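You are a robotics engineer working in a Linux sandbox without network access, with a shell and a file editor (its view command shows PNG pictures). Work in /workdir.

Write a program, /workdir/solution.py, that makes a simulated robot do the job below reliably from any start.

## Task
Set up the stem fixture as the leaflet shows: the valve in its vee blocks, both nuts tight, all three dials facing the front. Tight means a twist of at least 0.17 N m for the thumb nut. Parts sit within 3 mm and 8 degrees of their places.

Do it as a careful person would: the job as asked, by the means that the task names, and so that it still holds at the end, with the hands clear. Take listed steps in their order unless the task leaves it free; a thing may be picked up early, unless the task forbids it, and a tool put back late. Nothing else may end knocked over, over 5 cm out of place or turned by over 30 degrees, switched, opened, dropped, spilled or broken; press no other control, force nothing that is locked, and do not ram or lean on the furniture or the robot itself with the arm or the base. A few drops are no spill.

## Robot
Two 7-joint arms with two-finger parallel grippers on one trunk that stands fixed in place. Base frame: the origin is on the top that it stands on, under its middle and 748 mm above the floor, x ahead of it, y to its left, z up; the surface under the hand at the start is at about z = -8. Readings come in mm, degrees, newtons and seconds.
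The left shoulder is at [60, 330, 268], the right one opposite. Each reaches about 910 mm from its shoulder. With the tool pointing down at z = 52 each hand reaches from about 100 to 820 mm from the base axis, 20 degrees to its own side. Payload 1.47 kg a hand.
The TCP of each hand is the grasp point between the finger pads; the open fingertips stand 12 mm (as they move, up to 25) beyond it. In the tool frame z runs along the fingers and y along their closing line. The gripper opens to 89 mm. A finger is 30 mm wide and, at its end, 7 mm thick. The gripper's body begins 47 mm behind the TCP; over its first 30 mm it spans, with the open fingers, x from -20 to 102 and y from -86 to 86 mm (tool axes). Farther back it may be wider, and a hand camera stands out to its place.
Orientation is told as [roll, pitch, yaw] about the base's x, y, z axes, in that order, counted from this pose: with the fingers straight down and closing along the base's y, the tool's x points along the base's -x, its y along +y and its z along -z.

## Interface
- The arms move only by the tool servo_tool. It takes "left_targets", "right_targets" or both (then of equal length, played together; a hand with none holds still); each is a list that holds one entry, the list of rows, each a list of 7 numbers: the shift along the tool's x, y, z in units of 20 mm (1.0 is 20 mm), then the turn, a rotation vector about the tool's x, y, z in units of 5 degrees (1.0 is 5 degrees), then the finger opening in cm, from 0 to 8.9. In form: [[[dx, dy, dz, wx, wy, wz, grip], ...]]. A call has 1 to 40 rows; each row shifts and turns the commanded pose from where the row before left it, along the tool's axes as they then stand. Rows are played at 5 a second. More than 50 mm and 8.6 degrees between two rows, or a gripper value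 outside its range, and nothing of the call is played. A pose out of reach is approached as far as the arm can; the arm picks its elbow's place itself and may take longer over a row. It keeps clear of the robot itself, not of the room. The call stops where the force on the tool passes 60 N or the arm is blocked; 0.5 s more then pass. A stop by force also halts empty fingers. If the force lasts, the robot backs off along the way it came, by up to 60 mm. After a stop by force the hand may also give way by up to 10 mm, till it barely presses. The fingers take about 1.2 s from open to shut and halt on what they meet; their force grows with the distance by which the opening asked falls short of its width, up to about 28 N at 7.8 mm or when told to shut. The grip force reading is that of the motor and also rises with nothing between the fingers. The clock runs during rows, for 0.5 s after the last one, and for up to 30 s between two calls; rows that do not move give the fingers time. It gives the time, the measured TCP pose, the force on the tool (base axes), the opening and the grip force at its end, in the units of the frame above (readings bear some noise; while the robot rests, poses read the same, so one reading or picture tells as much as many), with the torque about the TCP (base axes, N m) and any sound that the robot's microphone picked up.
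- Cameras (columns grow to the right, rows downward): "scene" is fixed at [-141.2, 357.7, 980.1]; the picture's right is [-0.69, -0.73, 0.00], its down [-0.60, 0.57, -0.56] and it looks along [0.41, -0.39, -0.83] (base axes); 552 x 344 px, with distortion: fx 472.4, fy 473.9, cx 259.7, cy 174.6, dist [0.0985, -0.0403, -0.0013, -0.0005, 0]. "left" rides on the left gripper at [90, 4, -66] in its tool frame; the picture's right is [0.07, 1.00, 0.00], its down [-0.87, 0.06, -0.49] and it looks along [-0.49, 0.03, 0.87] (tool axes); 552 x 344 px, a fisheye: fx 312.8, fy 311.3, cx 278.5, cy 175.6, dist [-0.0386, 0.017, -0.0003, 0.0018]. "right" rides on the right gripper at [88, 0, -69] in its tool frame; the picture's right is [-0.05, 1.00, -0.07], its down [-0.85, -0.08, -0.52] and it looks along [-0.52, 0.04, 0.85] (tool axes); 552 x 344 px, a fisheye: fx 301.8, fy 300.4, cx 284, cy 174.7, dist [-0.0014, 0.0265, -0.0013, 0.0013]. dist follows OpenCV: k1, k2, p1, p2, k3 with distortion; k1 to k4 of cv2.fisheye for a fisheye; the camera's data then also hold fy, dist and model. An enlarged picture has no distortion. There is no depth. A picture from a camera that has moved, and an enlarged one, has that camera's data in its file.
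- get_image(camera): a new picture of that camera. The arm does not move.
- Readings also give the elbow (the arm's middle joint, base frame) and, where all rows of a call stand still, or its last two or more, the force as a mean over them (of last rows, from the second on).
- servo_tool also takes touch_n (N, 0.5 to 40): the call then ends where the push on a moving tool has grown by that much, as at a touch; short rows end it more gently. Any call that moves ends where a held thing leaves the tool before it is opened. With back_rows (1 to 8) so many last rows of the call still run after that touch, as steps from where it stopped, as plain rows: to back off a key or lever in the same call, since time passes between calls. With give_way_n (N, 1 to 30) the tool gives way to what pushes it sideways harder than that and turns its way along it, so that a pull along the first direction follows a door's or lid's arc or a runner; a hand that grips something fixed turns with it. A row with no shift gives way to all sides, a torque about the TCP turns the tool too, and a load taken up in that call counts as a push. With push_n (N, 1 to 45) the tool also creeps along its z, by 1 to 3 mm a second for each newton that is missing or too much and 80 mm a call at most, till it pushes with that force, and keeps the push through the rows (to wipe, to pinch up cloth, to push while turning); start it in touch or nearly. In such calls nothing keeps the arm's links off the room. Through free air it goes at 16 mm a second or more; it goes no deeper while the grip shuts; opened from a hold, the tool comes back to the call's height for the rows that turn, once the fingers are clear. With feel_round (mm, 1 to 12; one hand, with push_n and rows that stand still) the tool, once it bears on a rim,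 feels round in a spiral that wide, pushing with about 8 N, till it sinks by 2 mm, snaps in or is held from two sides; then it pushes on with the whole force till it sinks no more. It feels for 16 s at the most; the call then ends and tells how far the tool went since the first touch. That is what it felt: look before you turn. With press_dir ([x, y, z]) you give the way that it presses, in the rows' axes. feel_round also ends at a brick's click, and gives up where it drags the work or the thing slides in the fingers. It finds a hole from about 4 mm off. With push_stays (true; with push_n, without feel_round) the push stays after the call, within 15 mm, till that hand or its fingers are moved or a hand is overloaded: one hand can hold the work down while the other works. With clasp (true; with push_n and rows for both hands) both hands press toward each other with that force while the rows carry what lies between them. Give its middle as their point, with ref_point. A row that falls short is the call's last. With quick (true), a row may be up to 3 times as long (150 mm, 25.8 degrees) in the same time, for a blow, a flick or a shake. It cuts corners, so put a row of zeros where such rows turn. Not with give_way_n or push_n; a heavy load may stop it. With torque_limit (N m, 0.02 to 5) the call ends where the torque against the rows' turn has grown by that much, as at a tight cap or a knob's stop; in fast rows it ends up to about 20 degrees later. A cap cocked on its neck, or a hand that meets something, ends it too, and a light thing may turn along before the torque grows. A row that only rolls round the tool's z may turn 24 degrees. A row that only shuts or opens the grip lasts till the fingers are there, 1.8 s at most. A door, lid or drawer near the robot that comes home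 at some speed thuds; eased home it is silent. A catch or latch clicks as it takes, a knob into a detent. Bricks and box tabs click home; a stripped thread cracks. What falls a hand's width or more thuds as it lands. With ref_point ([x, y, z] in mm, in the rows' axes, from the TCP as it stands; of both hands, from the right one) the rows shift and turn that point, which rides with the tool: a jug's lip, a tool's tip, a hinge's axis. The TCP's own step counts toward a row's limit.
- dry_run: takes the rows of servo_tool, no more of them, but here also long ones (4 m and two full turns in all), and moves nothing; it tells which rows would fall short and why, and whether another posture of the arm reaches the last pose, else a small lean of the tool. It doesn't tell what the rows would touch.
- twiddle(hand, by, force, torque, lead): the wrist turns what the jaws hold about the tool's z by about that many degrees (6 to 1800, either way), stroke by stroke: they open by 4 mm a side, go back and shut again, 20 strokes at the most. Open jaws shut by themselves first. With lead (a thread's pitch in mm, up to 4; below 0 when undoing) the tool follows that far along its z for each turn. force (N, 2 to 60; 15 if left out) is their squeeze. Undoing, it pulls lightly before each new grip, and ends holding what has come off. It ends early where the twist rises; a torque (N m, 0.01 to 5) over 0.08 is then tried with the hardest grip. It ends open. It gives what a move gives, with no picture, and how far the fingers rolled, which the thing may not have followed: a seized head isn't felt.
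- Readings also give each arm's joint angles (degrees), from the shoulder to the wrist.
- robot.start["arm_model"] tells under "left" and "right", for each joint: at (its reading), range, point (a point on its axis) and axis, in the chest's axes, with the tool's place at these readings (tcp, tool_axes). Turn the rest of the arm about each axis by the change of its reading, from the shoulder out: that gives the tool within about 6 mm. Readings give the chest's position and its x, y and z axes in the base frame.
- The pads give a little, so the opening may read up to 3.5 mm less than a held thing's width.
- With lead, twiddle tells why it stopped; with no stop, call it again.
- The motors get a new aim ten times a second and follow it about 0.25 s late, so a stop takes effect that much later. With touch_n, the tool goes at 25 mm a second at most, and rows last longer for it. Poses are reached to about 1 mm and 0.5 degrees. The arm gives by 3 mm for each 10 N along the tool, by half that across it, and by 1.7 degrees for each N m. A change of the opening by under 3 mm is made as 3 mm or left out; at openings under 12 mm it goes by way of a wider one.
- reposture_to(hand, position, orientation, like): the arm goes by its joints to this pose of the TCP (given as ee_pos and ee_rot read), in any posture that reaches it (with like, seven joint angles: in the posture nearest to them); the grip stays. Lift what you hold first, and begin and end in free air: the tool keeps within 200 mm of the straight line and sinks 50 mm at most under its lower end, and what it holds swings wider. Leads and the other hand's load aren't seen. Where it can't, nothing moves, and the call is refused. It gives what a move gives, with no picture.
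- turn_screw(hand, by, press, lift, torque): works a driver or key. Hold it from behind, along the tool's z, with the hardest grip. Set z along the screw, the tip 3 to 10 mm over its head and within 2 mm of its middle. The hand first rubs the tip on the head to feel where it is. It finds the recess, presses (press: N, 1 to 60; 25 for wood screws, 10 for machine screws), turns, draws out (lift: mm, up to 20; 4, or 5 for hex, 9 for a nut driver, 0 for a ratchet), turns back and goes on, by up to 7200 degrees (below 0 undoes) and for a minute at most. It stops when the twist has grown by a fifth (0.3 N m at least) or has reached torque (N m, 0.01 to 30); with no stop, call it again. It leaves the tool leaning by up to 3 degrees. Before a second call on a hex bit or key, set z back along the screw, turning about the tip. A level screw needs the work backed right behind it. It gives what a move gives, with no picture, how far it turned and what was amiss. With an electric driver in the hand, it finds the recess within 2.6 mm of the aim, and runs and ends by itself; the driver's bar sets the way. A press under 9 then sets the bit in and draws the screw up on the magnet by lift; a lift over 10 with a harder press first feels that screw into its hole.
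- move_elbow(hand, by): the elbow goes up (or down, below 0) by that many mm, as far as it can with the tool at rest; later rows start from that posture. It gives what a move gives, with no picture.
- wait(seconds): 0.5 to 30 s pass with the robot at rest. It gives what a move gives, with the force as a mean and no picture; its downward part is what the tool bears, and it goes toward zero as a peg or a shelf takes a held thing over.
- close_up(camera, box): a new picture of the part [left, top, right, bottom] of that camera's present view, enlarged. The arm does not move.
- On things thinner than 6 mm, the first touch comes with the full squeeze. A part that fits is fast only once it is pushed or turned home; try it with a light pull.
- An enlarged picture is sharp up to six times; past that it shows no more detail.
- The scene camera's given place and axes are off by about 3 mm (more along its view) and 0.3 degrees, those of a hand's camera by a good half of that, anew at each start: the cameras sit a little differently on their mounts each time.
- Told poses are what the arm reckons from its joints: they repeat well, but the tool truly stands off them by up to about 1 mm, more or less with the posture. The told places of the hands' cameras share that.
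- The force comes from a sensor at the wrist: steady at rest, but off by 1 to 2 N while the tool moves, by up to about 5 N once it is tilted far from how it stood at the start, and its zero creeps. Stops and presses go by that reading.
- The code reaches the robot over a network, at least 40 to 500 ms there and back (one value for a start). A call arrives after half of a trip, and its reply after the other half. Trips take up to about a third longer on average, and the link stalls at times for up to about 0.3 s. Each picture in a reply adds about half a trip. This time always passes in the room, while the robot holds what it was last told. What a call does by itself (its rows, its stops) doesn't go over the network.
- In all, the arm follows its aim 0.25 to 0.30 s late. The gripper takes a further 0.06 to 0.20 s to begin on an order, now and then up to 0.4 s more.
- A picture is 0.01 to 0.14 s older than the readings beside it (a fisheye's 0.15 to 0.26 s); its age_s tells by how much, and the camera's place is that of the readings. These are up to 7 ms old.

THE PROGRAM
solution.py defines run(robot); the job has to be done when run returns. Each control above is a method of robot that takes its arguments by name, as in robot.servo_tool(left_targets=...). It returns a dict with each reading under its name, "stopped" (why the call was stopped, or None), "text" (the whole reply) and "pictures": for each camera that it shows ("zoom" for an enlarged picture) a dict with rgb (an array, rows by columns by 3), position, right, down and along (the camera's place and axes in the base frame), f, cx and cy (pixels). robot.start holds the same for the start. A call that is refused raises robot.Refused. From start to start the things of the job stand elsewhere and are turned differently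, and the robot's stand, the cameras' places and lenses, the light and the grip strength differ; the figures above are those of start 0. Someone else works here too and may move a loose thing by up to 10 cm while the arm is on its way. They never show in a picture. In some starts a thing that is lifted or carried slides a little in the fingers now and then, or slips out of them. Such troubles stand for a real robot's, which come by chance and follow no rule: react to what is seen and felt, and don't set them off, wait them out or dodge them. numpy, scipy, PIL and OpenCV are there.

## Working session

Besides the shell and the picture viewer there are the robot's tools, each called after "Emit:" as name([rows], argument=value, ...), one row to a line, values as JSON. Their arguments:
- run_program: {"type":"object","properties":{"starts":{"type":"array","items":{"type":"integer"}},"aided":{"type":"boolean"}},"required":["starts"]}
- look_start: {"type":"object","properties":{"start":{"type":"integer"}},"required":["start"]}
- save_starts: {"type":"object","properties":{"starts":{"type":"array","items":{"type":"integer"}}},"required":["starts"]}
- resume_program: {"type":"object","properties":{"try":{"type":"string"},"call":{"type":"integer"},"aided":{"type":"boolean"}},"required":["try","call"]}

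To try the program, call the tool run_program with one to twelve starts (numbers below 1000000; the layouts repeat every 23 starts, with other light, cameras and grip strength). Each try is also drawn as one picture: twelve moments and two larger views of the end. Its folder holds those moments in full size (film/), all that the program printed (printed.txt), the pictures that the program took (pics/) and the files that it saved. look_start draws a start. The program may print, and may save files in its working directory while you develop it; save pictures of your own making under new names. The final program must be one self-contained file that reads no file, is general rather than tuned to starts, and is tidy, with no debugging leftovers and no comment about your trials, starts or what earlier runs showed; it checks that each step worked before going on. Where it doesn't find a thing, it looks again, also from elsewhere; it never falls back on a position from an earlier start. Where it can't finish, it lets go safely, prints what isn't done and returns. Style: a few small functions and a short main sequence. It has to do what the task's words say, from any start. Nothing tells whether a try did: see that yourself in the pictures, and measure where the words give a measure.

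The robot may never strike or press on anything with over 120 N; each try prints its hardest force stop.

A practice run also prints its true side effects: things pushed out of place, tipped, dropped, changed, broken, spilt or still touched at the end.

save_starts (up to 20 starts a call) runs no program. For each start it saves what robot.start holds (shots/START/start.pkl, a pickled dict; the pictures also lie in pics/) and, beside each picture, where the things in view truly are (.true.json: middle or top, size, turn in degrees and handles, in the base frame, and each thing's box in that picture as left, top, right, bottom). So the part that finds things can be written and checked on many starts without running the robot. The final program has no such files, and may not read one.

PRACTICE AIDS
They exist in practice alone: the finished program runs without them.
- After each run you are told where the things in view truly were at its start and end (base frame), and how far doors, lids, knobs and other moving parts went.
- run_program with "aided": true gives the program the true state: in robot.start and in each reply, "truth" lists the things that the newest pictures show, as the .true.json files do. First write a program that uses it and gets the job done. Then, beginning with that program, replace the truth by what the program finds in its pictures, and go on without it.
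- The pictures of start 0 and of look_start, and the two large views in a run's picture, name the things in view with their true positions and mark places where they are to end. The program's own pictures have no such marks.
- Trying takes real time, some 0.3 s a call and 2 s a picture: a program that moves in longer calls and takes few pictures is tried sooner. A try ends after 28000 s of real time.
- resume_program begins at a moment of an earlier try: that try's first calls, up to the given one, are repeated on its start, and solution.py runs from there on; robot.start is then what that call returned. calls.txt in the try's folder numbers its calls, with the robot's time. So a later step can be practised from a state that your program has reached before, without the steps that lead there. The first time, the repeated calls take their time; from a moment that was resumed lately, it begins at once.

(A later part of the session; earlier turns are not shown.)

```bash
cd /workdir && cat src/e_arm.py src/f_bench.py
```

```text
# ---------------------------------------------------------------- obstacles

class Relief:
    """The height of the highest thing over each spot, also with everything widened by each of the MARGINS."""
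    CELL, CORNER, SIZE, MARGINS = 1.5, np.array([-300, -1000]), np.array([960, 1340]), (1, 3, 8)

    def __init__(self, things, floor):
        self.floor, heights = floor, np.full(self.SIZE, floor, np.float32)
        for thing in things:
            for corners, planes in zip(thing.shape.solids, thing.shape.planes):
                self.raise_to(heights, apply(thing.pose, corners), planes @ inv(thing.pose))
        self.maps = [cv2.dilate(heights, cv2.getStructuringElement(cv2.MORPH_ELLIPSE, (2 * m + 1,) * 2))
                     for m in self.MARGINS]

    def raise_to(self, heights, corners, planes):
        cells = np.round((corners[:, :2] - self.CORNER) / self.CELL).astype(np.int32)
        low, high = np.clip([cells.min(0), cells.max(0)], 0, self.SIZE - 1)
        shadow = np.zeros(high - low + 1, np.uint8)
        cv2.fillConvexPoly(shadow, cv2.convexHull(np.int32(cells - low)[:, ::-1].copy()), 1)
        cells, roof = np.argwhere(shadow) + low, planes[planes[:, 2] > .05]
        top = (-((cells * self.CELL + self.CORNER) @ roof[:, :2].T + roof[:, 3]) / roof[:, 2]).min(1)
        heights[tuple(cells.T)] = np.maximum(heights[tuple(cells.T)], top)

    def headroom(self, poses, points):
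        """For each margin and pose: how far the points, carried by that pose, stay above everything."""
        room, points = np.zeros((3, len(poses))), np.float32(np.c_[points, np.ones(len(points))].T)
        for first in range(0, len(poses), 100):
            placed = np.float32(poses[first:first + 100, :3]) @ points
            i, j = (np.int32(placed[:, k] / self.CELL + float(.5 - self.CORNER[k] / self.CELL)).clip(0, self.SIZE[k] - 1)
                    for k in (0, 1))
            cells = i * self.SIZE[1] + j
            room[:, first:first + 100] = [(placed[:, 2] - heights.take(cells)).min(1) for heights in self.maps]
        return room

    def crowding(self, poses, points):
        """A cost for each pose that grows as the points come near things, and is infinite if they touch."""
        tight, near, wide = self.headroom(poses, points)
        return np.where(tight < 1.2, np.inf, 1.5 * (near < 1.2) + .3 * (wide < 1.2) + .6 * ramp(near, 4, 1.2))


def robot_body(shoulders):
    """The feet of the arms and the mast between them."""
    solids = [lathe([(56, -10), (50, 60)]), box([-90, 80], [-28, 28], [60, 102]),
              np.vstack([ring(20, 100), ring(20, 700, shift(-220, 0, 0))])]
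    for x, y, _ in shoulders:
        solids += [box([x - 88, x + 84], [y - 70, y + 70], [-10, 1]), lathe([(64, 0), (64, 14)], shift(x, y, 0)),
                   lathe([(50, 0), (52, 330)], shift(x, y, 0))]
    return Thing('robot', Shape([('dark', solid) for solid in solids]), SAME, True)


# ---------------------------------------------------------------- the hands

DOWN, WIDE_OPEN = UPSIDE_DOWN, 88.


class Mishap(Exception):
    """A step did not go as planned."""


def fingertip(opening):
    """How far the fingertips stand beyond the TCP."""
    return np.sqrt(55 ** 2 - (opening / 2 - 9) ** 2) - 30


@lru_cache(64)
def fingers(narrow, wide):
    """The room that the fingers take up between two openings."""
    inner, outer, tip = narrow / 2, wide / 2, max(fingertip(narrow), fingertip(wide))
    knuckle = (inner + 3, tip - 42), (outer + 18, tip - 41), (min(outer + 62, 86), tip - 68), (86, -77), (12, -77)
    solids = [box([-15.5, 15.5], [inner, outer + 7], [tip - 44, tip]),
              box([-8, 8], [inner + 7, outer + 13], [tip - 44, tip - 8]),
              np.array([(x, y, z) for x in (-15, 15) for y, z in knuckle])]
    return Shape([('dark', solid * [1, side, 1]) for solid in solids for side in (-1, 1)])


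def between(a, b, step, degrees=7.8):
    """Poses on the straight way from a to b, without a."""
    rotation = rotation_vector(inv(a) @ b)
    count = int(max(distance(a, b) / step, norm(rotation) / degrees)) + 1
    return [moved_to(a @ turn(rotation * t), a[:3, 3] * (1 - t) + b[:3, 3] * t) for t in np.arange(1, count + 1) / count]


class Hand:
    def __init__(self, robot, side):
        self.robot, self.side, self.outward = robot, side, 1 if side == 'left' else -1
        self.read(robot.start)
        self.opening, self.lens = self.width, robot.start['pictures'][side]
        self.mount = inv(self.pose) @ camera_pose(self.lens)
        self.mount_error, self.table_colour, self.parked, self.snags = SAME, None, False, []
        self.shoulder = np.add(robot.start['chest position'], robot.start['arm_model'][side]['point'][0])
        camera = box([-18, 22], [-22, 22], [-36, 17]) + self.mount[:3, 3]
        self.body = Shape([('dark', np.vstack([box([-22, 22], [-60, 60], [-47]), box([-40, 40], [-62, 62], [-95, -150])])),
                           ('dark', camera), ('dark', np.vstack([camera[::2], box([35], [-12, 12], [-110, -150])])),
                           ('dark', lathe([(48, -150), (52, -290)], sides=12))])

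    def read(self, reply, aim=None):
        """Takes in a reply's readings; aim is the pose that the arm was told to end in, if that is known."""
        self.reply, self.width, self.still = reply, reply[f'{self.side}_grip_width'], False
        tilt = Rotation.from_euler('xyz', reply[f'{self.side}_ee_rot'], degrees=True).as_rotvec(degrees=True)
        self.aim = self.pose = shift(*reply[f'{self.side}_ee_pos']) @ turn(tilt) @ DOWN
        self.roll = reply[f'{self.side}_joint angles'][6] * self.outward
        if aim is not None and not reply['stopped'] and distance(aim, self.pose) < 2:
            error = inv(aim) @ self.pose
            self.aim = aim @ nudge(.3 * np.r_[error[:3, 3], rotation_vector(error)])

    def rows(self, poses):
        steps = inv([self.aim, *poses[:-1]]) @ poses
        return np.c_[steps[:, :3, 3] / 20, rotation_vector(steps) / 5, np.full(len(steps), self.opening / 10)].tolist()

    def play(self, poses, **options):
        """Moves through the poses; tells whether it got through without a stop."""
        for stage in np.array_split(poses, (len(poses) + 39) // 40):
            self.read(self.robot.servo_tool(**{f'{self.side}_targets': [self.rows(stage)]}, **options), stage[-1])
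            if self.reply['stopped']:
                return False
        return True

    def move(self, pose, step=40., **options):
        return self.play(between(self.aim, pose, step), **options)

    def rise(self, height, step=25., **options):
        return self.move(shift(0, 0, height) @ self.aim, step, **options)

    def settle(self):
        if not self.still:
            self.read(self.robot.wait(seconds=.5), self.aim)
            self.still = True

    def grip(self, opening):
        self.opening = opening
        self.play([self.aim])

    def reaches(self, poses):
        """Asks the robot whether the arm can follow these poses from where it is."""
        chosen = np.unique(np.linspace(0, len(poses) - 1, 40).round().astype(int))
        try:
            reply = self.robot.dry_run(**{f'{self.side}_targets': [self.rows(np.array(poses)[chosen])]})
        except self.robot.Refused:
            return False
        return 'every row is in reach' in reply['text']

    def skin(self, narrow, wide):
        return np.vstack([fingers(round(narrow), round(wide)).skin, self.body.skin])

    def posture(self, poses):
        """Bearing from the shoulder, lean from straight down and wrist roll (0: camera outward) of tool poses."""
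        heading = bearing(poses[:, :3, 3] - 200 * poses[:, :3, 2] - self.shoulder)
        local = Rotation.from_euler('z', -heading, degrees=True).as_matrix() @ poses[:, :3, :3]
        lean = unit(np.cross(-Z, local[:, :, 2])) * angle(-Z, local[:, :, 2])[:, None]
        return heading, lean, bearing(Rotation.from_rotvec(-lean, degrees=True).apply(local[:, :, 0].copy()))

    def strain(self, poses):
        """A cost for each tool pose that grows toward the arm's limits and near poses that gave trouble."""
        _, lean, roll = self.posture(poses)
        wrist = apply_each(poses, -247 * Z)
        stretch, out = norm(wrist - self.shoulder, axis=1), norm((wrist - self.shoulder)[:, :2], axis=1)
        to_other = norm(([wrist, poses[:, :3, 3]] - self.shoulder * [1, -1, 1])[..., :2], axis=2).min(0)
        tilt = norm(lean, axis=1)
        cost = (stretch / 1500 + 3 * ramp(stretch, 640, 730) + 3 * ramp(out, 260, 130) + 3 * ramp(to_other, 280, 170)
                + (tilt / 50) ** 2 + .3 * (tilt > 3) + (roll / 200) ** 2 + 2 * ramp(abs(roll) + abs(lean[:, 0]), 140, 200))
        for snag in self.snags:
            cost += (2 * np.exp(-(((poses - snag) / [.7, .7, .35, 70]) ** 2).sum((1, 2)))
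                     + .8 * np.exp(-(norm(wrist - apply(snag, -247 * Z), axis=1) / 60) ** 2))
        return np.where((stretch > 730) | (stretch < 185) | (out < 120) | (tilt > 68), np.inf, cost)

    def route(self, start, roll, goal, relief, skin):
        """Poses that lead from above start to above goal over everything, or None."""
        ends = np.array([start, goal])
        headings, leans, rolls = self.posture(ends)
        rolls[0] += 360 * round((roll - rolls[0]) / 360)
        offsets = ends[:, :3, 3] - self.shoulder
        ends = np.c_[headings, leans, rolls, bearing(offsets), norm(offsets[:, :2], axis=1), offsets[:, 2]]
        count = int(max(distance(start, goal) / 30, norm(np.diff(leans, axis=0)) / 5, np.ptp(headings + rolls) / 6.5)) + 1
        poses = np.array([shift(*self.shoulder + apply(turn(v[5] * Z), [v[6], 0, v[7]]))
                          @ turn(v[0] * Z) @ turn(v[1:4]) @ turn((v[4] + 180) * Z) @ DOWN
                          for v in np.linspace(*ends, 3 * count + 1)])
        tight, _, wide = relief.headroom(poses, skin)
        over_floor = (poses[:, 2, :3] @ skin.T).min(1) + poses[:, 2, 3] - relief.floor
        needed = poses[:, 2, 3] + np.maximum(22 - np.maximum(wide, tight - 90), 68 - over_floor).clip(0)
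        needed = sliding_window_view(np.pad(needed, 3, 'edge'), 7).max(1)
        poses[:, 2, 3] = np.minimum(np.maximum.accumulate(needed), np.maximum.accumulate(needed[::-1])[::-1])
        return list(poses[::3]) if needed.max() < 560 else None

    def follow(self, poses):
        steps = [pose for a, b in zip([self.aim] + poses, poses) for pose in between(a, b, 46)]
        if not self.play(steps):
            raise Mishap(self.reply['stopped'])

    def picture(self, point, radius):
        """An enlarged picture of the ball about a point, in multiples of the table's colour, without the fingers."""
        local = apply(inv(self.pose @ self.mount), point)
        middle = [self.lens['cx'], self.lens['cy']] + unit(local[:2]) * np.radians(angle(local, Z)) * self.lens['f']
        half, size = max(22, self.lens['f'] * np.arctan(radius / norm(local))), np.array(self.lens['rgb'].shape[1::-1])
        window = np.r_[np.clip(middle - half, 0, size - 40), np.clip(middle + half, 40, size)]
        shot = self.robot.close_up(camera=self.side, box=window.astype(int).tolist())['pictures']['zoom']
        view = View(None, camera_pose(shot) @ self.mount_error, shot['f'], (shot['cx'], shot['cy']), side=self.side)
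        tool = camera_pose(shot) @ inv(self.mount)
        apart = round(self.width) + 9 * (self.opening == 0)
        own = fingers(apart, apart).solids + self.body.solids[:1]
        free = covered(view, [apply(tool, solid) for solid in own], shot['rgb'].shape[:2], 3) == 0
        if self.table_colour is None:
            self.table_colour = commonest_colour(shot['rgb'][free])
        view.image = np.dstack([shot['rgb'] / self.table_colour, free]).astype(np.float32)
        return view


def camera_pose(shot):
    axes = Rotation.from_matrix(np.c_[shot['right'], shot['down'], shot['along']])
    return shift(*shot['position']) @ turn(axes.as_rotvec(degrees=True))


def commonest_colour(colours):
    logs = np.log(colours[colours.min(1) > 30][::47] + 1.)
    hues = logs[:, [0, 2]] - logs[:, [1]]
    alike = norm(hues - hues[::60, None], axis=2) < .06
    return np.exp(np.median(logs[alike[alike.sum(1).argmax()]], 0))


# ---------------------------------------------------------------- the bench: what is known of it, and getting about

SIGHT_LINES = np.array([Z] + [apply(spin @ turn(lean * Y), Z) for lean in (16, 32, 48) for spin in spins(10)])


class Bench:
    def __init__(self, robot):
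        self.hands = [Hand(robot, side) for side in ('left', 'right')]
        self.things = [robot_body([hand.shoulder for hand in self.hands])]
        self.floor, self.scale, self.last_loss = -8., 1., np.zeros(3)

    def named(self, *names):
        return [thing for thing in self.things if thing.name in names]

    def loose(self, *names):
        return [thing for thing in self.named(*names or COUNTS) if not thing.fixed]

    def lacks(self, name):
        return len(self.named(name)) < COUNTS[name]

    @property
    def plate(self):
        return self.named('plate')[0]

    def forget(self, part):
        self.things.remove(part)
        self.last_loss = np.r_[part.middle[:2], self.floor]

    def relief(self, *without):
        return Relief([thing for thing in self.things if thing not in without], self.floor)

    def travel(self, hand, goal, relief, load=()):
        """Takes a hand over everything to a pose; tells whether the arm could."""
        hand.opening = 0 if load else WIDE_OPEN
        skin = np.vstack([hand.skin(hand.width, max(hand.width, hand.opening)), *load])
        way = hand.route(hand.pose, hand.roll, goal, relief, skin)
        if not way or not hand.reaches(way + [goal]):
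            hand.snags.append(goal)
            return False
        hand.parked = False
        hand.follow(way + [goal])
        return True

    def park(self, hand):
        """Swings an arm out to its side, as far as there is room."""
        relief, swings = self.relief(), np.array([70, 55, 40, 20, 0, -15])
        poses = np.array([shift(*hand.shoulder) @ turn(a * hand.outward * Z) @ shift(290, 0, 60)
                          @ turn(100 * hand.outward * Z) @ DOWN for a in swings])
        for pose in poses[relief.headroom(poses, lathe([(190, 0)]))[0] > 0]:
            hand.parked = hand.parked or self.travel(hand, pose, relief)

    def make_room(self, hand):
        for other in self.hands:
            if other is not hand and not other.parked:
                self.park(other)

    def picture(self, hand, point, radius):
        hand.settle()
        view = hand.picture(point, radius)
        view.screens = self.named('robot', 'leaflet')
        return view

    def aim(self, point, away, direction=Z, hands=None):
        """Brings a camera to look at a point from about that direction; gives the hand that carries it."""
        lines = apply(swing(Z, direction), SIGHT_LINES)
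        lines = [line for line in lines if not any(hidden(thing, [point], point + away * line)[0]
                                                   for thing in self.named('robot', 'leaflet'))]
        relief, options = self.relief(), {}
        for hand in hands or self.hands:
            held = spins(18) @ DOWN @ turn(20 * Y) @ shift(*-hand.mount[:3, 3])
            poses = np.vstack([shift(*point + away * line) @ swing(Z, line) @ held for line in lines or [Z]])
            costs = ((angle(apply_each(poses, hand.mount[:3, 3]) - point, direction) / 28) ** 2 + .5 * hand.parked
                     + abs(hand.posture(poses)[2] - hand.roll) / 300)
            clear = relief.headroom(poses, 1.25 * hand.skin(88, 88)[::3])[2] > 25
            options[hand] = poses, np.where(clear, costs, np.inf)
        for _ in range(8):
            totals = {hand: costs + hand.strain(poses) for hand, (poses, costs) in options.items()}
            hand = min(totals, key=lambda h: totals[h].min())
            if np.isfinite(totals[hand].min()):
                self.make_room(hand)
                if self.travel(hand, options[hand][0][totals[hand].argmin()], relief):
                    return hand
        raise Mishap('no camera can be brought to look there')

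    def look(self, point, radius, away, direction=Z, hands=None):
        return self.picture(self.aim(point, away, direction, hands), point, radius)
```

```bash
cd /workdir && cat src/a_geom.py src/b_kit.py
```

```text
"""Sets up the stem fixture: finds the parts with the hand cameras and fits them in the leaflet's order.

Lengths are in mm and angles in degrees; a pose is a 4 x 4 matrix in the base frame.
"""
from contextlib import suppress
from dataclasses import dataclass
from functools import cached_property, lru_cache
from itertools import product

import cv2
import numpy as np
from numpy.lib.stride_tricks import sliding_window_view
from numpy.linalg import inv, norm
from scipy.spatial import ConvexHull
from scipy.spatial.transform import Rotation

# ---------------------------------------------------------------- poses

X, Y, Z = np.eye(3)


def shift(x, y, z):
    pose = np.eye(4)
    pose[:3, 3] = x, y, z
    return pose


def turn(vector):
    pose = np.eye(4)
    pose[:3, :3] = cv2.Rodrigues(np.radians(np.asarray(vector, float)))[0]
    return pose


def nudge(step):
    """The pose that shifts by step[:3] and turns by the rotation vector step[3:6]."""
    return shift(*step[:3]) @ turn(step[3:6])


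def moved_to(pose, point):
    return shift(*(point - pose[:3, 3])) @ pose


def apply(pose, points):
    return np.asarray(points) @ pose[:3, :3].T + pose[:3, 3]


def apply_each(poses, point):
    return poses[:, :3, :3] @ point + poses[:, :3, 3]


def rotation_vector(pose):
    return Rotation.from_matrix(pose[..., :3, :3]).as_rotvec(degrees=True)


def unit(vector):
    return vector / (norm(vector, axis=-1, keepdims=True) + 1e-12)


def angle(a, b):
    return np.degrees(np.arccos(np.clip((unit(a) * unit(b)).sum(-1), -1, 1)))


def bearing(vector):
    return np.degrees(np.arctan2(vector[..., 1], vector[..., 0]))


def distance(a, b):
    return norm(a[:3, 3] - b[:3, 3])


def swing(a, b):
    """The least turn that takes direction a to direction b."""
    return turn(unit(np.cross(a, b)) * angle(a, b))


def spins(count, span=360):
    return np.array([turn(Z * span * k / count) for k in range(count)])


# ---------------------------------------------------------------- shapes

def box(xs, ys, zs):
    return np.array(list(product(xs, ys, zs)), float)


def lathe(profile, pose=np.eye(4), sides=32):
    """Corners of a solid turned about z from (radius, height) pairs."""
    a = np.linspace(0, 2 * np.pi, sides, endpoint=False)
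    return apply(pose, np.vstack([np.c_[r * np.cos(a), r * np.sin(a), np.full(sides, h)] for r, h in profile]))


def surface_samples(hull, pitch):
    """Points spread evenly over a convex hull, each with its outward normal."""
    corners = hull.points[hull.simplices]
    areas = norm(np.cross(corners[:, 1] - corners[:, 0], corners[:, 2] - corners[:, 0]), axis=1) / 2
    random = np.random.default_rng(0)
    faces = random.choice(len(areas), int(5 * hull.area / pitch ** 2) + 1, p=areas / areas.sum())
    points = np.einsum('nk,nkd->nd', random.dirichlet([1, 1, 1], len(faces)), corners[faces])
    kept = np.unique(np.round(points / pitch), axis=0, return_index=True)[1]
    return np.c_[points, hull.equations[faces, :3]][kept]


def edge_samples(a, b, normals, pitch):
    """Rows of (point, tangent, the normals of both faces) along the edge from a to b."""
    count = int(np.ceil(norm(b - a) / pitch))
    return [[a + (b - a) * (k + .5) / count, (b - a) / count, *normals] for k in range(count)]


def hull_edges(hull, pitch):
    samples = []
    for face, others in enumerate(hull.neighbors):
        for corner, other in enumerate(others):
            normals = hull.equations[[face, other], :3]
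            if face < other and normals[0] @ normals[1] < .9999:
                samples += edge_samples(*hull.points[np.delete(hull.simplices[face], corner)], normals, pitch)
    return np.array(samples)


def loop_edges(loop, pitch):
    normal = unit(np.cross(loop[1] - loop[0], loop[2] - loop[1]))
    sides = zip(loop, np.roll(loop, -1, 0))
    return np.array([row for a, b in sides for row in edge_samples(a, b, [normal, normal], pitch)])


class Shape:
    """Convex solids, each of one tone, with marks (rims of holes, labels) as loops on their faces."""

    def __init__(self, solids, marks=(), scale=1.):
        self.tones = [tone for tone, _ in solids]
        self.solids = [corners * scale for _, corners in solids]
        self.corners = np.vstack(self.solids)
        self.middle = (self.corners.min(0) + self.corners.max(0)) / 2
        self.radius = norm(self.corners - self.middle, axis=1).max()
        self.hulls = [ConvexHull(corners) for corners in self.solids]
        self.planes = [np.unique(hull.equations.round(5), axis=0) for hull in self.hulls]
        self.marks = [loop * scale for loop in marks]

    def outside(self, points, but=None):
        """How far points lie outside the solids (a lower bound)."""
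        gaps = [(points @ p[:, :3].T + p[:, 3]).max(1) for k, p in enumerate(self.planes) if k != but]
        return np.min(gaps, 0) if gaps else np.ones(len(points))

    @cached_property
    def edges(self):
        rows = [hull_edges(hull, self.radius / 18) for hull in self.hulls]
        rows = np.vstack([r[self.outside(r[:, 0], but=k) > .05] for k, r in enumerate(rows)])
        creased = angle(rows[:, 2], rows[:, 3]) > 35
        rows = np.vstack([rows] + [loop_edges(loop, self.radius / 18) for loop in self.marks])
        return *rows.transpose(1, 0, 2).copy(), np.r_[creased, np.ones(len(rows) - len(creased), bool)]

    @cached_property
    def patches(self):
        """A few rows of (point, normal, number of the solid) on the outer surface."""
        pitch = np.sqrt(sum(hull.area for hull in self.hulls) / 160)
        rows = [surface_samples(hull, pitch) for hull in self.hulls]
        return np.vstack([np.insert(r, 6, k, 1)[self.outside(r[:, :3], but=k) > .05] for k, r in enumerate(rows)])

    @cached_property
    def skin(self):
        """Points all over the surface, closer together on the small solids."""
        pitches = [np.clip(np.sqrt(hull.area) / 16, 3, 9) for hull in self.hulls]
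        return np.vstack([self.corners] + [surface_samples(h, p)[:, :3] for h, p in zip(self.hulls, pitches)])

    def hides(self, points, eye):
        hidden = np.zeros(len(points), bool)
        for planes in self.planes:
            near = points @ planes[:, :3].T + planes[:, 3] + .2
            far = planes[:, :3] @ eye + planes[:, 3] + .2
            cut = near / (near - far + 1e-9)
            hidden |= np.where(near > far, cut, 0).max(1, initial=0) < np.where(near > far, 1, cut).min(1, initial=1)
        return hidden

    def outline(self, eye):
        """Points and tangents of the edges that an eye sees."""
        points, tangents, left, right, creased = self.edges
        front = [np.einsum('nd,nd->n', eye - points, normals) > 0 for normals in (left, right)]
        drawn = np.flatnonzero((front[0] != front[1]) | (creased & front[0]))
        drawn = drawn[~self.hides(points[drawn], eye)]
        return points[drawn], tangents[drawn]


@dataclass(eq=False)
class Thing:
    name: str
    shape: Shape
    pose: np.ndarray
    fixed: bool = False

    @property
    def middle(self):
        return apply(self.pose, self.shape.middle)


def hidden(thing, points, eye):
    back = inv(thing.pose)
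    return thing.shape.hides(apply(back, points), apply(back, eye))


# ---------------------------------------------------------------- the kit, at scale 1
# The plate's x runs to the right and its y to the back as seen from the front, the side with the label.
# A dial's z runs up its stem and it faces along its -y. The valve's head lies along its z.

PLATE_TOP, PIN_TOP, STOP_PIN_TOP, STUD_TOP = 19., 29.7, 42.3, 97.3
STUDS, STOP_PINS, VEE_PINS, GAUGE_HOLES = (-105., 105.), (-78.9, 67.7), (-43., 43.), (-43., 43., 0.)
BRIDGE_TOP = PLATE_TOP + 49.7 + 11.4
SAME, ON_SIDE, UPSIDE_DOWN, LEANING = np.eye(4), turn(90 * Y), turn(180 * Y), turn(60 * X)


def ring(radius, height, pose=SAME):
    return lathe([(radius, height)], pose)


def pin(x, y, radius, top, chamfer):
    return 'steel', lathe([(radius, PLATE_TOP), (radius, top - chamfer), (radius - chamfer, top)], shift(x, y, 0), 16)


def rod(*profile):
    return 'steel', lathe(profile, sides=16)


def vee_half(side):
    section = (0, -15.8), (19.6, -15.8), (19.6, 15.8), (9.1, 15.8), (0, 6.8)
    return 'blue', np.array([(x, side * y, z) for x in (-9.4, 9.4) for y, z in section])


DRAWINGS = {
    'plate': ([('iron', np.vstack([box([-126.6, 126.6], [-47, 47], [5.5, 17.1]),
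                                   box([-124.7, 124.7], [-45.1, 45.1], [PLATE_TOP])]))]
              + [pin(x, 0, 3.7, STUD_TOP, .9) for x in STUDS] + [pin(x, 0, 3.7, STOP_PIN_TOP, .6) for x in STOP_PINS]
              + [pin(x, y, 2.25, PIN_TOP, .6) for x in VEE_PINS for y in (-12.15, 12.15)]
              + [('dark', lathe([(4.4, 0), (4.4, 22)], shift(x, y, 0), 12))
                 for x in (-116.4, 116.4) for y in (-36.6, 36.6)],
              [np.array([[-42, -47, 6.5], [42, -47, 6.5], [42, -47, 15], [-42, -47, 15]])]),
    'tray': ([('wood', box([-102.5, 102.5], [-106, 106], [0, 7.5])), ('wood', box([-94, 94], [53, 79.7], [7.5, 47]))]
             + [('wood', lathe([(2.8, 7.5), (2.8, 15)], shift(x, -13.5, 0), 12)) for x in (-70.3, 0, 70.3)]
             + [('wood', np.array([(x + dx, -74.2 + side * y, z) for dx in (-5, 5)
                                   for y, z in ((0, 7.5), (13, 7.5), (13, 33), (9.5, 33), (0, 23.5))]))
                for x in (-40, 46) for side in (-1, 1)],
             [ring(4.7, 47, shift(x, 66.2, 0)) for x in (-70.3, 0, 70.3)]),
    'leaflet': ([('paper', np.vstack([apply(LEANING, box([-202, 202], [0, 289], [0])), box([-190, 190], [190], [0])]))], []),
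    'leaflet edge': ([('paper', apply(LEANING, box([-200, 200], [0, 40], [-.5, 0]))),
                      ('table', box([-200, 200], [-30, -.6], [-.3, 0]))], []),
    'wall': ([('paper', box([-1200, 1200], [215, 700], [0, 1500]))], []),
    'vee block': ([vee_half(-1), vee_half(1)], [ring(3.9, 15.8, shift(0, y, 0) @ UPSIDE_DOWN) for y in (-12.15, 12.15)]),
    'end stop': ([('steel', lathe([(9.4, -18.65), (9.4, 17.5), (8.3, 18.65)]))],
                 [ring(9.4, z * side, pose) for z, side, pose in ((5.9, 1, SAME), (7.3, -1, UPSIDE_DOWN))]
                 + [ring(5.3, 18.65, UPSIDE_DOWN)]),
    'valve': ([('green', lathe([(3.1, 1.2), (3.1, 10)], sides=16)), rod((3, -63), (3, 1.2)), rod((3, 10), (3, 49)),
               rod((3, 49), (7.3, 56.2)), ('steel', lathe([(7.3, 56.2), (15.8, 61.2), (15.8, 63)]))],
              [ring(3.1, z * side, pose) for z in (1.2, 10) for side, pose in ((1, SAME), (-1, UPSIDE_DOWN))]),
    'pillar': ([('dark', lathe([(8.7, -24.85), (9.2, -24.35), (9.2, 24.35), (8.7, 24.85)]))],
               [ring(5.35, 24.85, pose) for pose in (SAME, UPSIDE_DOWN)]),
    'bridge': ([('red', box([-118.4, 118.4], [-14.8, 14.8], [-5.7, 5.7]))],
               [ring(5.4 if x in STUDS else 7.8, 5.7, shift(x, 0, 0) @ pose)
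                for x in STUDS + GAUGE_HOLES for pose in (SAME, UPSIDE_DOWN)]),
    'nut': ([('steel', lathe([(12, -1.9), (11.5, 7.15)])), ('steel', lathe([(7.8, -7.15), (7.8, -1.9)]))],
            [ring(5, 7.15, pose) for pose in (SAME, UPSIDE_DOWN)]),
    'bush': ([('brass', lathe([(10.3, 1.7), (10.3, 9), (9.8, 9.5)])), ('brass', lathe([(6.3, -9.5), (6.4, 1.7)]))],
             [ring(5.4, 9.5), ring(4.3, 9.5, UPSIDE_DOWN)]),
    'dial': ([('case', lathe([(17.7, -8.9), (17.7, 5.2)], turn(90 * X))),
              ('face', lathe([(19, 5.2), (19, 7.9), (18, 8.9)], turn(90 * X))),
              rod((2.9, 17), (2.9, 25.2)), rod((6.4, -17.6), (6.4, -22.2)),
              rod((3.8, -22.2), (3.8, -43), (1.7, -46)), rod((1.7, -46), (1.7, -57.5), (.8, -60))],
             [ring(1.9, 8.9, turn(90 * X)), np.array([[.6, -8.9, 2], [.5, -8.9, 15], [-.5, -8.9, 15], [-.6, -8.9, 2]])]),
}
COUNTS = {'vee block': 2, 'end stop': 2, 'valve': 1, 'pillar': 2, 'bridge': 1, 'nut': 2, 'bush': 3, 'dial': 3}
SMALL = 'vee block', 'bush', 'nut', 'end stop', 'pillar', 'dial'
ROUND, SUPPORTS = ('end stop', 'valve', 'pillar', 'nut', 'bush'), ('plate', 'tray')

# The ways in which a part can lie, from the handiest to the least handy.
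RESTS = {
    'vee block': [SAME, ON_SIDE, turn(90 * X), UPSIDE_DOWN],
    'end stop': [SAME, ON_SIDE, UPSIDE_DOWN],
    'valve': [turn(84 * Y), ON_SIDE, UPSIDE_DOWN],
    'pillar': [SAME, ON_SIDE],
    'bridge': [SAME, turn(90 * X)],
    'nut': [SAME, ON_SIDE, UPSIDE_DOWN, turn(52 * Y)],
    'bush': [SAME, ON_SIDE, UPSIDE_DOWN, turn(71 * Y)],
    'dial': [turn(75 * Y), turn(75 * Y) @ turn(180 * Z), turn(-90 * X), turn(90 * X)],
}

# Where a part can be gripped: the middle between the pads (x, z), the closing line's turn from y, the width,
# the half sizes of the patch that a pad can touch (across and along z), and the cost of choosing that grip.
GRIPS = {
    'vee block': [(0, 0, 90, 18.8, 15, 15, 0), (0, 0, 0, 39.2, 9, 15, .1)],
    'end stop': [(0, 0, 0, 18.9, 0, 18, 0)],
    'valve': [(0, z, 0, 7, 0, 13, abs(z - 6) / 40) for z in (-6, 6, 16, 28)],
    'pillar': [(0, 0, 0, 18.4, 0, 24, 0)],
    'bridge': [(x, 0, 0, 29.6, 15, 5.5, abs(x) / 30) for x in (-44, -22, 0, 22, 44)],
    'nut': [(0, 2.6, 0, 23.6, 0, 4.5, 0)],
    'bush': [(0, 5.5, 0, 20.4, 0, 3.8, 0), (0, -3.9, 0, 12.7, 0, 5.5, .3)],
    'dial': [(0, 0, 0, 17.8, 11, 15, 0), (0, 0, 90, 37.5, 8.8, 0, .2)],
}


@lru_cache
def shape_of(name, scale):
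    return Shape(*DRAWINGS[name], scale)


def symmetries(name):
    """The turns that leave a part looking the same."""
    turns = spins(24 if name in ROUND else 1 if name == 'dial' else 2)
    return np.vstack([turns, turns @ UPSIDE_DOWN]) if name in ('pillar', 'bridge') else turns


def resting_turns(name, handy):
    """The orientations in which to look for a part: the usual ones or the others."""
    rests = RESTS[name][:1] if handy else RESTS[name][1:]
    if name == 'dial':
        rests = RESTS[name] if handy else [SAME] + [turn(lean * Y) @ spin for lean in (70, 100) for spin in spins(8)]
    count, span = (15, 180) if name in ('vee block', 'pillar') else (30, 360)
    return [spin @ rest for rest in rests for spin in spins(1 if name in ROUND and abs(rest[2, 2]) > .99 else count, span)]
```

```bash
cd /workdir && cat src/c_vision.py src/d_find.py
```

```text
# ---------------------------------------------------------------- pictures

FAINT_EDGE = .02


class View:
    """A picture without distortion, its camera's pose, and the things that may hide others in it.

    The picture's fourth channel is 0 where nothing can be seen, 2 where all is accounted for, and else 1.
    """

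    def __init__(self, image, pose, focal, centre, screens=(), side=None):
        self.image, self.pose, self.focal, self.centre = image, pose, focal, np.array(centre)
        self.screens, self.side = list(screens), side
        self.eye = pose[:3, 3]

    def project(self, points):
        local = (points - self.eye) @ self.pose[:3, :3]
        return self.centre + self.focal * local[..., :2] / np.maximum(local[..., 2:], 1)

    def ray(self, pixel):
        return unit(self.pose[:3, :3] @ np.r_[(pixel - self.centre) / self.focal, 1])

    def at_height(self, pixel, height):
        ray = self.ray(pixel)
        return self.eye + ray * (height - self.eye[2]) / min(ray[2], -.05)

    def shows(self, points, border=3):
        pixels = self.project(points)
        shown = ((pixels > border) & (pixels < np.array(self.image.shape[1::-1]) - 1 - border)).all(1)
        shown &= sample(self.image, pixels)[:, 3] > .99
        for screen in self.screens:
            shown &= ~hidden(screen, points, self.eye)
        return shown

    def crop(self, point, radius, size, level=False):
        """The picture of a ball, size pixels across, if the camera were aimed at it or (level) straight down."""
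        pose = moved_to(swing(self.pose[:3, 2], -Z if level else point - self.eye) @ self.pose, self.eye)
        local = apply(inv(pose), point)
        focal, centre = size / 2 * local[2] / radius, (size - 1) / 2 - size / 2 * local[:2] / radius
        old, new = (np.array([[f, 0, c[0]], [0, f, c[1]], [0, 0, 1]])
                    for f, c in ((self.focal, self.centre), (focal, centre)))
        warp = new @ pose[:3, :3].T @ self.pose[:3, :3] @ inv(old)
        smooth = cv2.GaussianBlur(self.image, (0, 0), max(.3, .45 * self.focal / focal))
        return View(cv2.warpPerspective(smooth, warp, (size, size)), pose, focal, centre, self.screens, self.side)

    def without(self, things, margin):
        """This view with the things, or just the edges of those that others can lie on, marked as accounted for."""
        solids = [apply(t.pose, solid) for t in things if t.name not in (*SUPPORTS, 'wall') for solid in t.shape.solids]
        known, image = covered(self, solids, self.image.shape[:2], margin), self.image.copy()
        for thing in [t for t in things if t.name in SUPPORTS]:
            _, pixels, normals, lengths = drawing(thing.shape, thing.pose, self)
            along, per_mm = normals[:, ::-1] * [.5, -.5] * lengths[:, None], self.focal / norm(thing.middle - self.eye)
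            strokes = list(np.int32(np.stack([pixels - along, pixels + along], 1)))
            cv2.polylines(known, strokes, False, 1, int(2 * margin * per_mm) + 1)
        image[..., 3] *= 1 + known
        return View(image, self.pose, self.focal, self.centre, self.screens, self.side)

    def halved(self):
        return View(cv2.pyrDown(self.image), self.pose, self.focal / 2, self.centre / 2, self.screens, self.side)

    @cached_property
    def slopes(self):
        """Edge strength as a vector at twice the angle of the edge's normal."""
        logs = cv2.GaussianBlur(np.log(self.image[..., :3] + .15), (0, 0), .6)
        dx, dy = (cv2.Scharr(logs, -1, *d) / 32 for d in ((1, 0), (0, 1)))
        field = np.dstack([(dx * dx - dy * dy).mean(2), 2 * (dx * dy).mean(2)])
        field *= cv2.dilate(abs(self.image[..., 3] - 1), np.ones((5, 5)))[..., None] < .02
        return field / np.sqrt(norm(field, axis=2, keepdims=True) + 1e-12)


def sample(image, pixels):
    flat = np.float32(pixels).reshape(len(pixels), -1, 2) if len(pixels) else np.zeros((1, 1, 2), np.float32)
    values = cv2.remap(image, flat, None, cv2.INTER_LINEAR)
    return values[:len(pixels)].reshape(pixels.shape[:-1] + image.shape[2:])


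def covered(view, solids, size, margin):
    """The pixels that convex solids cover, widened by a margin in mm."""
    mask = np.zeros(size, np.uint8)
    for corners in solids:
        outline = cv2.convexHull(np.clip(view.project(corners), -3e4, 3e4).astype(np.int32))
        cv2.fillConvexPoly(mask, outline, 1)
        cv2.polylines(mask, [outline], True, 1, int(2 * margin * view.focal / norm(corners.mean(0) - view.eye)) + 1)
    return mask


def drawing(shape, pose, view):
    """Where a shape's edges fall in a view: (own points, pixels, unit normals, lengths in pixels)."""
    points, tangents = shape.outline(apply(inv(pose), view.eye))
    shown = view.shows(apply(pose, points))
    points, tangents = points[shown], tangents[shown]
    pixels = view.project(apply(pose, points))
    along = view.project(apply(pose, points + tangents)) - pixels
    return points, pixels, unit(along)[:, ::-1] * [1, -1], norm(along, axis=1)


def doubled(normals):
    return np.c_[normals[:, 0] ** 2 - normals[:, 1] ** 2, 2 * normals.prod(1)]


def nearest_edges(view, pixels, normals, reach):
    """For each drawn point: the offset along its normal to a like edge in the picture, and its clearness."""
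    steps = np.arange(-reach - 1, reach + 2.)
    slopes = sample(view.slopes, pixels[:, None] + steps[:, None] * normals[:, None])
    strength = np.maximum(np.einsum('nkd,nd->nk', slopes, doubled(normals)), 0)
    before, here, after = strength[:, :-2], strength[:, 1:-1], strength[:, 2:]
    clear = here ** 2 / (here ** 2 + FAINT_EDGE ** 2) * (here / (norm(slopes[:, 1:-1], axis=2) + 1e-9)) ** 3
    clear *= (here >= before) & (here >= after)
    offsets = steps[1:-1] + np.clip((after - before) / (4 * here - 2 * before - 2 * after + 1e-9), -.5, .5)
    best = np.arange(len(pixels)), (clear * here ** .25 * np.exp(-(offsets / reach) ** 2)).argmax(1)
    return offsets[best], clear[best]


def adjust(shape, pose_in, spreads, views, reaches):
    """Finds the numbers x (about 0, with these spreads) that lay the edges of pose_in(x, view) on the views."""
    x, spreads = np.zeros(len(spreads)), np.array(spreads, float)
    for reach in reaches:
        rows, gaps, weights = [], [], []
        for view in views:
            points, pixels, normals, lengths = drawing(shape, pose_in(x * spreads, view), view)
            offsets, clear = nearest_edges(view, pixels, normals, reach)
            varied = [view.project(apply(pose_in((x + d) * spreads, view), points)) for d in .01 * np.eye(len(x))]
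            rows.append(((varied - pixels) * normals).sum(2).T / .01)
            gaps.append(offsets)
            weights.append(clear * np.minimum(lengths, 4) / (2 * reach ** 2))
        rows, gaps, weights, step = np.vstack(rows), np.hstack(gaps), np.hstack(weights), 0 * x
        for softness in (1, .5, .3, .3):
            weighted = rows.T * weights / (1 + ((gaps - rows @ step) / (softness * reach)) ** 2) ** 2
            step = np.linalg.solve(weighted @ rows + np.eye(len(x)), weighted @ gaps - x)
        x = x + step
    return x * spreads


# ---------------------------------------------------------------- finding things in a picture

# Each tone: the least and the most by which it is redder, bluer and lighter than the table (as logarithms),
# and the change of hue over which the likeness fades.
TONES = {
    'table': ((-.04, -.04, -1), (.04, .04, .3), .08), 'paper': ((.1, .04, -.2), (.35, .25, .9), .08),
    'iron': ((.07, .08, -1.1), (.3, .3, -.1), .1), 'steel': ((.06, .04, -.9), (.35, .28, 1.2), .18),
    'dark': ((-.08, -.08, -3), (.3, .28, -.7), .2), 'blue': ((-1.2, .38, -1.6), (-.08, 1.1, .6), .2),
    'red': ((.85, -.4, -1.4), (2.2, .7, .4), .25), 'green': ((-1.5, -.9, -1), (-.3, 0, .5), .2),
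    'face': ((.08, -.06, .2), (.35, .25, 1), .1), 'case': ((.03, 0, -3), (.3, .28, -.25), .2),
    'brass': ((.12, -1.8, -1.4), (.7, -.42, .7), .25), 'wood': ((.3, -.45, -.8), (.85, -.12, .4), .13),
}
ON_LEVEL, LYING, FREE = (8, 8, .3, .01, .01, 8), (8, 8, 4, .01, .01, 8), (8, 8, 8, 10, 10, 10)


def ramp(value, zero, one):
    return np.clip((value - zero) / (one - zero), 0, 1)


def tone_likeness(colours, tones=TONES):
    """How well colours, given as multiples of the table's colour, suit each of the tones."""
    traits = np.log(colours[..., :3] + .04) @ np.float32([[1, 0, 1 / 3], [-1, -1, 1 / 3], [0, 1, 1 / 3]])
    gaps = [norm((traits - np.clip(traits, low, high)) / [fade, fade, .4], axis=-1)
            for low, high, fade in map(TONES.get, tones)]
    return np.float32(1 - np.stack(gaps, -1).clip(0, 1)) * colours[..., 3:].clip(0, 1)


def surface_tones(shape, pose, view):
    """Pixels on the surface that a view sees of a shape, their tones' numbers and their weights.

    Bright metal that mirrors the table counts for little.
    """
    eye = apply(inv(pose), view.eye)
    points, normals, solids = np.split(shape.patches, [3, 6], 1)
    solids, sight = solids[:, 0].astype(int), unit(eye - points)
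    facing = (sight * normals).sum(1)
    mirrors_table = (2 * facing[:, None] * normals - sight) @ pose[2, :3] < 0
    weights = facing * np.where(mirrors_table & np.isin(shape.tones, ('steel', 'brass'))[solids], .15, 1)
    seen = np.flatnonzero(facing > .2)
    seen = seen[~shape.hides(points[seen], eye) & view.shows(apply(pose, points[seen]))]
    tones = np.array([list(TONES).index(tone) for tone in shape.tones])[solids[seen]]
    return view.project(apply(pose, points[seen])), tones, weights[seen] / (weights[seen].sum() + 1)


def match(shape, pose, views, known=False):
    """From 0 to 1: how well the views agree with a shape at this pose; colour counts less for a known thing."""
    agreeing, expected, shown = 0, 15, max(view.shows(apply(pose, shape.patches[::3, :3])).mean() for view in views)
    for view in views:
        spots, tones, weights = surface_tones(shape, pose, view)
        likeness = tone_likeness(sample(view.image, spots))[np.arange(len(tones)), tones] @ weights
        _, pixels, normals, lengths = drawing(shape, pose, view)
        offsets, clear = nearest_edges(view, pixels, normals, 2)
        agreeing += (clear * np.exp(-(offsets / 1.5) ** 2)) @ lengths * min(1, .15 + .5 * known + 1.2 * likeness)
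        expected += lengths.sum()
    return agreeing / expected * ramp(shown, .1, .55)


def framed(views, shape, pose, size=180):
    """The views cut down to a shape, no finer than they are sharp."""
    middle, radius = apply(pose, shape.middle), 1.2 * shape.radius + 4
    return [v.crop(middle, radius, int(min(size, 2.6 * radius * v.focal / norm(middle - v.eye)))) for v in views]


def slide(shape, poses, view, slack):
    """Slides each pose across a view by up to slack; gives (score, pose) at its best place, the best first."""
    cell = max(.7, shape.radius / 30)
    steps = int(slack / cell) + 1
    size = 2 * (int(1.5 * shape.radius / cell) + steps + 3)
    view = view.crop(apply(poses[0], shape.middle), size * cell / 2, size, level=True)
    view.screens = []
    strength = norm(view.slopes, axis=2, keepdims=True)
    directions = np.exp(2j * np.pi * np.arange(12) / 12)
    alike = np.maximum(unit(view.slopes) @ np.float32([directions.real, directions.imag]), 0)
    edges = cv2.dilate(alike ** 2 * strength ** 2 / (strength ** 2 + 4 * FAINT_EDGE ** 2), np.ones((3, 3)))
    maps = np.ascontiguousarray(np.dstack([cv2.blur(edges, (3, 3)), tone_likeness(view.image)]).transpose(2, 1, 0))
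    windows = sliding_window_view(maps, (2 * steps + 1,) * 2, axis=(1, 2))
    found = []
    for pose in poses:
        _, pixels, normals, lengths = drawing(shape, pose, view)
        spots, tones, weights = surface_tones(shape, pose, view)
        layers = np.r_[np.round(bearing(normals) / 15).astype(int) % 12, tones + 12]
        u, v = np.clip(np.round(np.vstack([pixels, spots])).astype(int) - steps, 0, windows.shape[1] - 1).T
        scores = np.tensordot(np.float32(np.r_[lengths / (lengths.sum() + 20), .6 * weights]), windows[layers, u, v], 1)
        middle = apply(pose, shape.middle)
        pixel = view.project(middle) + np.unravel_index(scores.argmax(), scores.shape) - steps
        found.append((scores.max() / 1.6, shift(*(view.at_height(pixel, middle[2]) - middle)) @ pose))
    return sorted(found, key=lambda pair: -pair[0])


def refine(shape, pose, views, spreads, axes=SAME, known=False):
    """Fits a pose to the views, within spreads along and about the given axes; gives (match, pose)."""
    for size, reaches in ((90, (4, 3, 2)), (200 if shape.radius < 40 else 330, (4, 3, 2, 2))):
        pivot, cuts = moved_to(axes, apply(pose, shape.middle)), framed(views, shape, pose, size)
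        local = inv(pivot) @ pose
        pose = pivot @ nudge(adjust(shape, lambda x, _: pivot @ nudge(x) @ local, spreads, cuts, reaches)) @ local
    return match(shape, pose, cuts, known), pose


def track(shape, pose, views, spreads, slack):
    """Finds a thing again that may be off its pose by about slack; gives (match, pose)."""
    starts = pose, slide(shape, [pose], views[-1], slack)[0][1]
    return best_of(refine(shape, start, views, spreads) for start in starts)


def laid(shape, orientation, point):
    """The pose of a shape that has this orientation and rests on a level face at a point."""
    corners, middle = apply(orientation, shape.corners), apply(orientation, shape.middle)
    return shift(*(point - [middle[0], middle[1], corners[:, 2].min()])) @ orientation


def peaks(image, spacing, least):
    """Pixels of an image's local maxima, the highest first."""
    v, u = np.nonzero((image >= cv2.dilate(image, np.ones((spacing, spacing)))) & (image > least))
    return np.c_[u, v][np.argsort(-image[v, u])].astype(float)


def tone_spots(shape, view, floor):
    """The spots of the table over which the tone of a shape's first solid gathers."""
    spread = np.sqrt(shape.hulls[0].area) / 8 * view.focal / (view.eye[2] - floor)
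    near, far = (cv2.GaussianBlur(tone_likeness(view.image, shape.tones[:1]), (0, 0), k * spread) for k in (1, 3))
    return [view.at_height(pixel, floor + 10) - 10 * Z for pixel in peaks(near - far, int(5 * spread) + 3, .17)[:4]]


def busy_spots(view, floor):
    """The points, well inside a view, about which edges that no shadow explains run in many directions."""
    per_mm, image = view.focal / (view.eye[2] - floor), view.image.copy()
    image[..., :3] = cv2.GaussianBlur(image[..., :3], (0, 0), 1)
    slopes = View(image, view.pose, view.focal, view.centre).slopes
    foreign = cv2.dilate(1 - tone_likeness(image, ['table', 'wood', 'iron']).max(2), np.ones((5, 5)))
    weight = (ramp(norm(slopes, axis=2), .012, .04) * ramp(foreign, .1, .5))[..., None]
    field = cv2.GaussianBlur(np.dstack([unit(slopes) * weight, weight]), (0, 0), 6 * per_mm)
    pixels = peaks(field[..., 2] - norm(field[..., :2], axis=2), int(20 * per_mm), .05)
    points = [view.at_height(pixel, floor + 18) for pixel in pixels]
    return [point for point in points if view.shows(point + ring(12, 0)).mean() > .7 and in_open(view, [point])[0]]


def in_open(view, points):
    """Whether points lie well away from a view's border and from the fingers."""
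    seen = np.pad(np.uint8(view.image[1:-1, 1:-1, 3] > 0), 1)
    room = sample(cv2.distanceTransform(seen, cv2.DIST_L2, 3), view.project(np.array(points)))
    return room * norm(points - view.eye, axis=1) / view.focal > 35


def find_large(shape, points, views, turns=spins(60), slack=70, spreads=LYING):
    """The best (match, pose) of a large thing that lies near one of the points."""
    found = []
    for point, view in product(points, views):
        if view.shows(np.array([point]))[0]:
            found += slide(shape, [laid(shape, orientation, point) for orientation in turns], view, slack)[:3]
    found.sort(key=lambda pair: -pair[0])
    return best_of(refine(shape, pose, views, spreads) for _, pose in found[:6])


def find_small(name, shape, point, view, handy):
    """The best (match, pose) of a small part that lies near a point."""
    near = view.crop(point + 10 * Z, 28, 40).image
    if name != 'dial' and tone_likeness(near, shape.tones[:1]).mean() < .025:
        return 0, None
    poses = [laid(shape, orientation, point) for orientation in resting_turns(name, handy)]
    found = slide(shape, [moved_to(pose, np.r_[point[:2], pose[2, 3]]) for pose in poses], view,
                  max(22, .9 * shape.radius))
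    return best_of(refine(shape, pose, [view], freedom(name, pose)) for score, pose in found[:4] if score > .25)


def freedom(name, pose):
    """How far a part's pose may be from a guess: a part that stands on a face can only shift and spin."""
    return ON_LEVEL if abs(pose[2, 2]) > .9999 and name != 'dial' else FREE


def leaflet_ends(pose, views):
    """Where the paper ends to the left and to the right along a leaflet's lower edge."""
    xs = np.arange(-290., 291, 2)
    points = apply(pose @ LEANING, box(xs, [6, 12, 18], [0]))
    votes = sum(view.shows(points) * (tone_likeness(sample(view.image, view.project(points)), ['paper'])[:, 0] - .3)
                for view in views)
    total = np.cumsum(votes.reshape(-1, 3).mean(1) + .02)
    return xs[total[:80].argmin()], xs[-80:][total[-80:].argmax()]


def best_of(found):
    return max(found, key=lambda entry: entry[0], default=(0, None))
```

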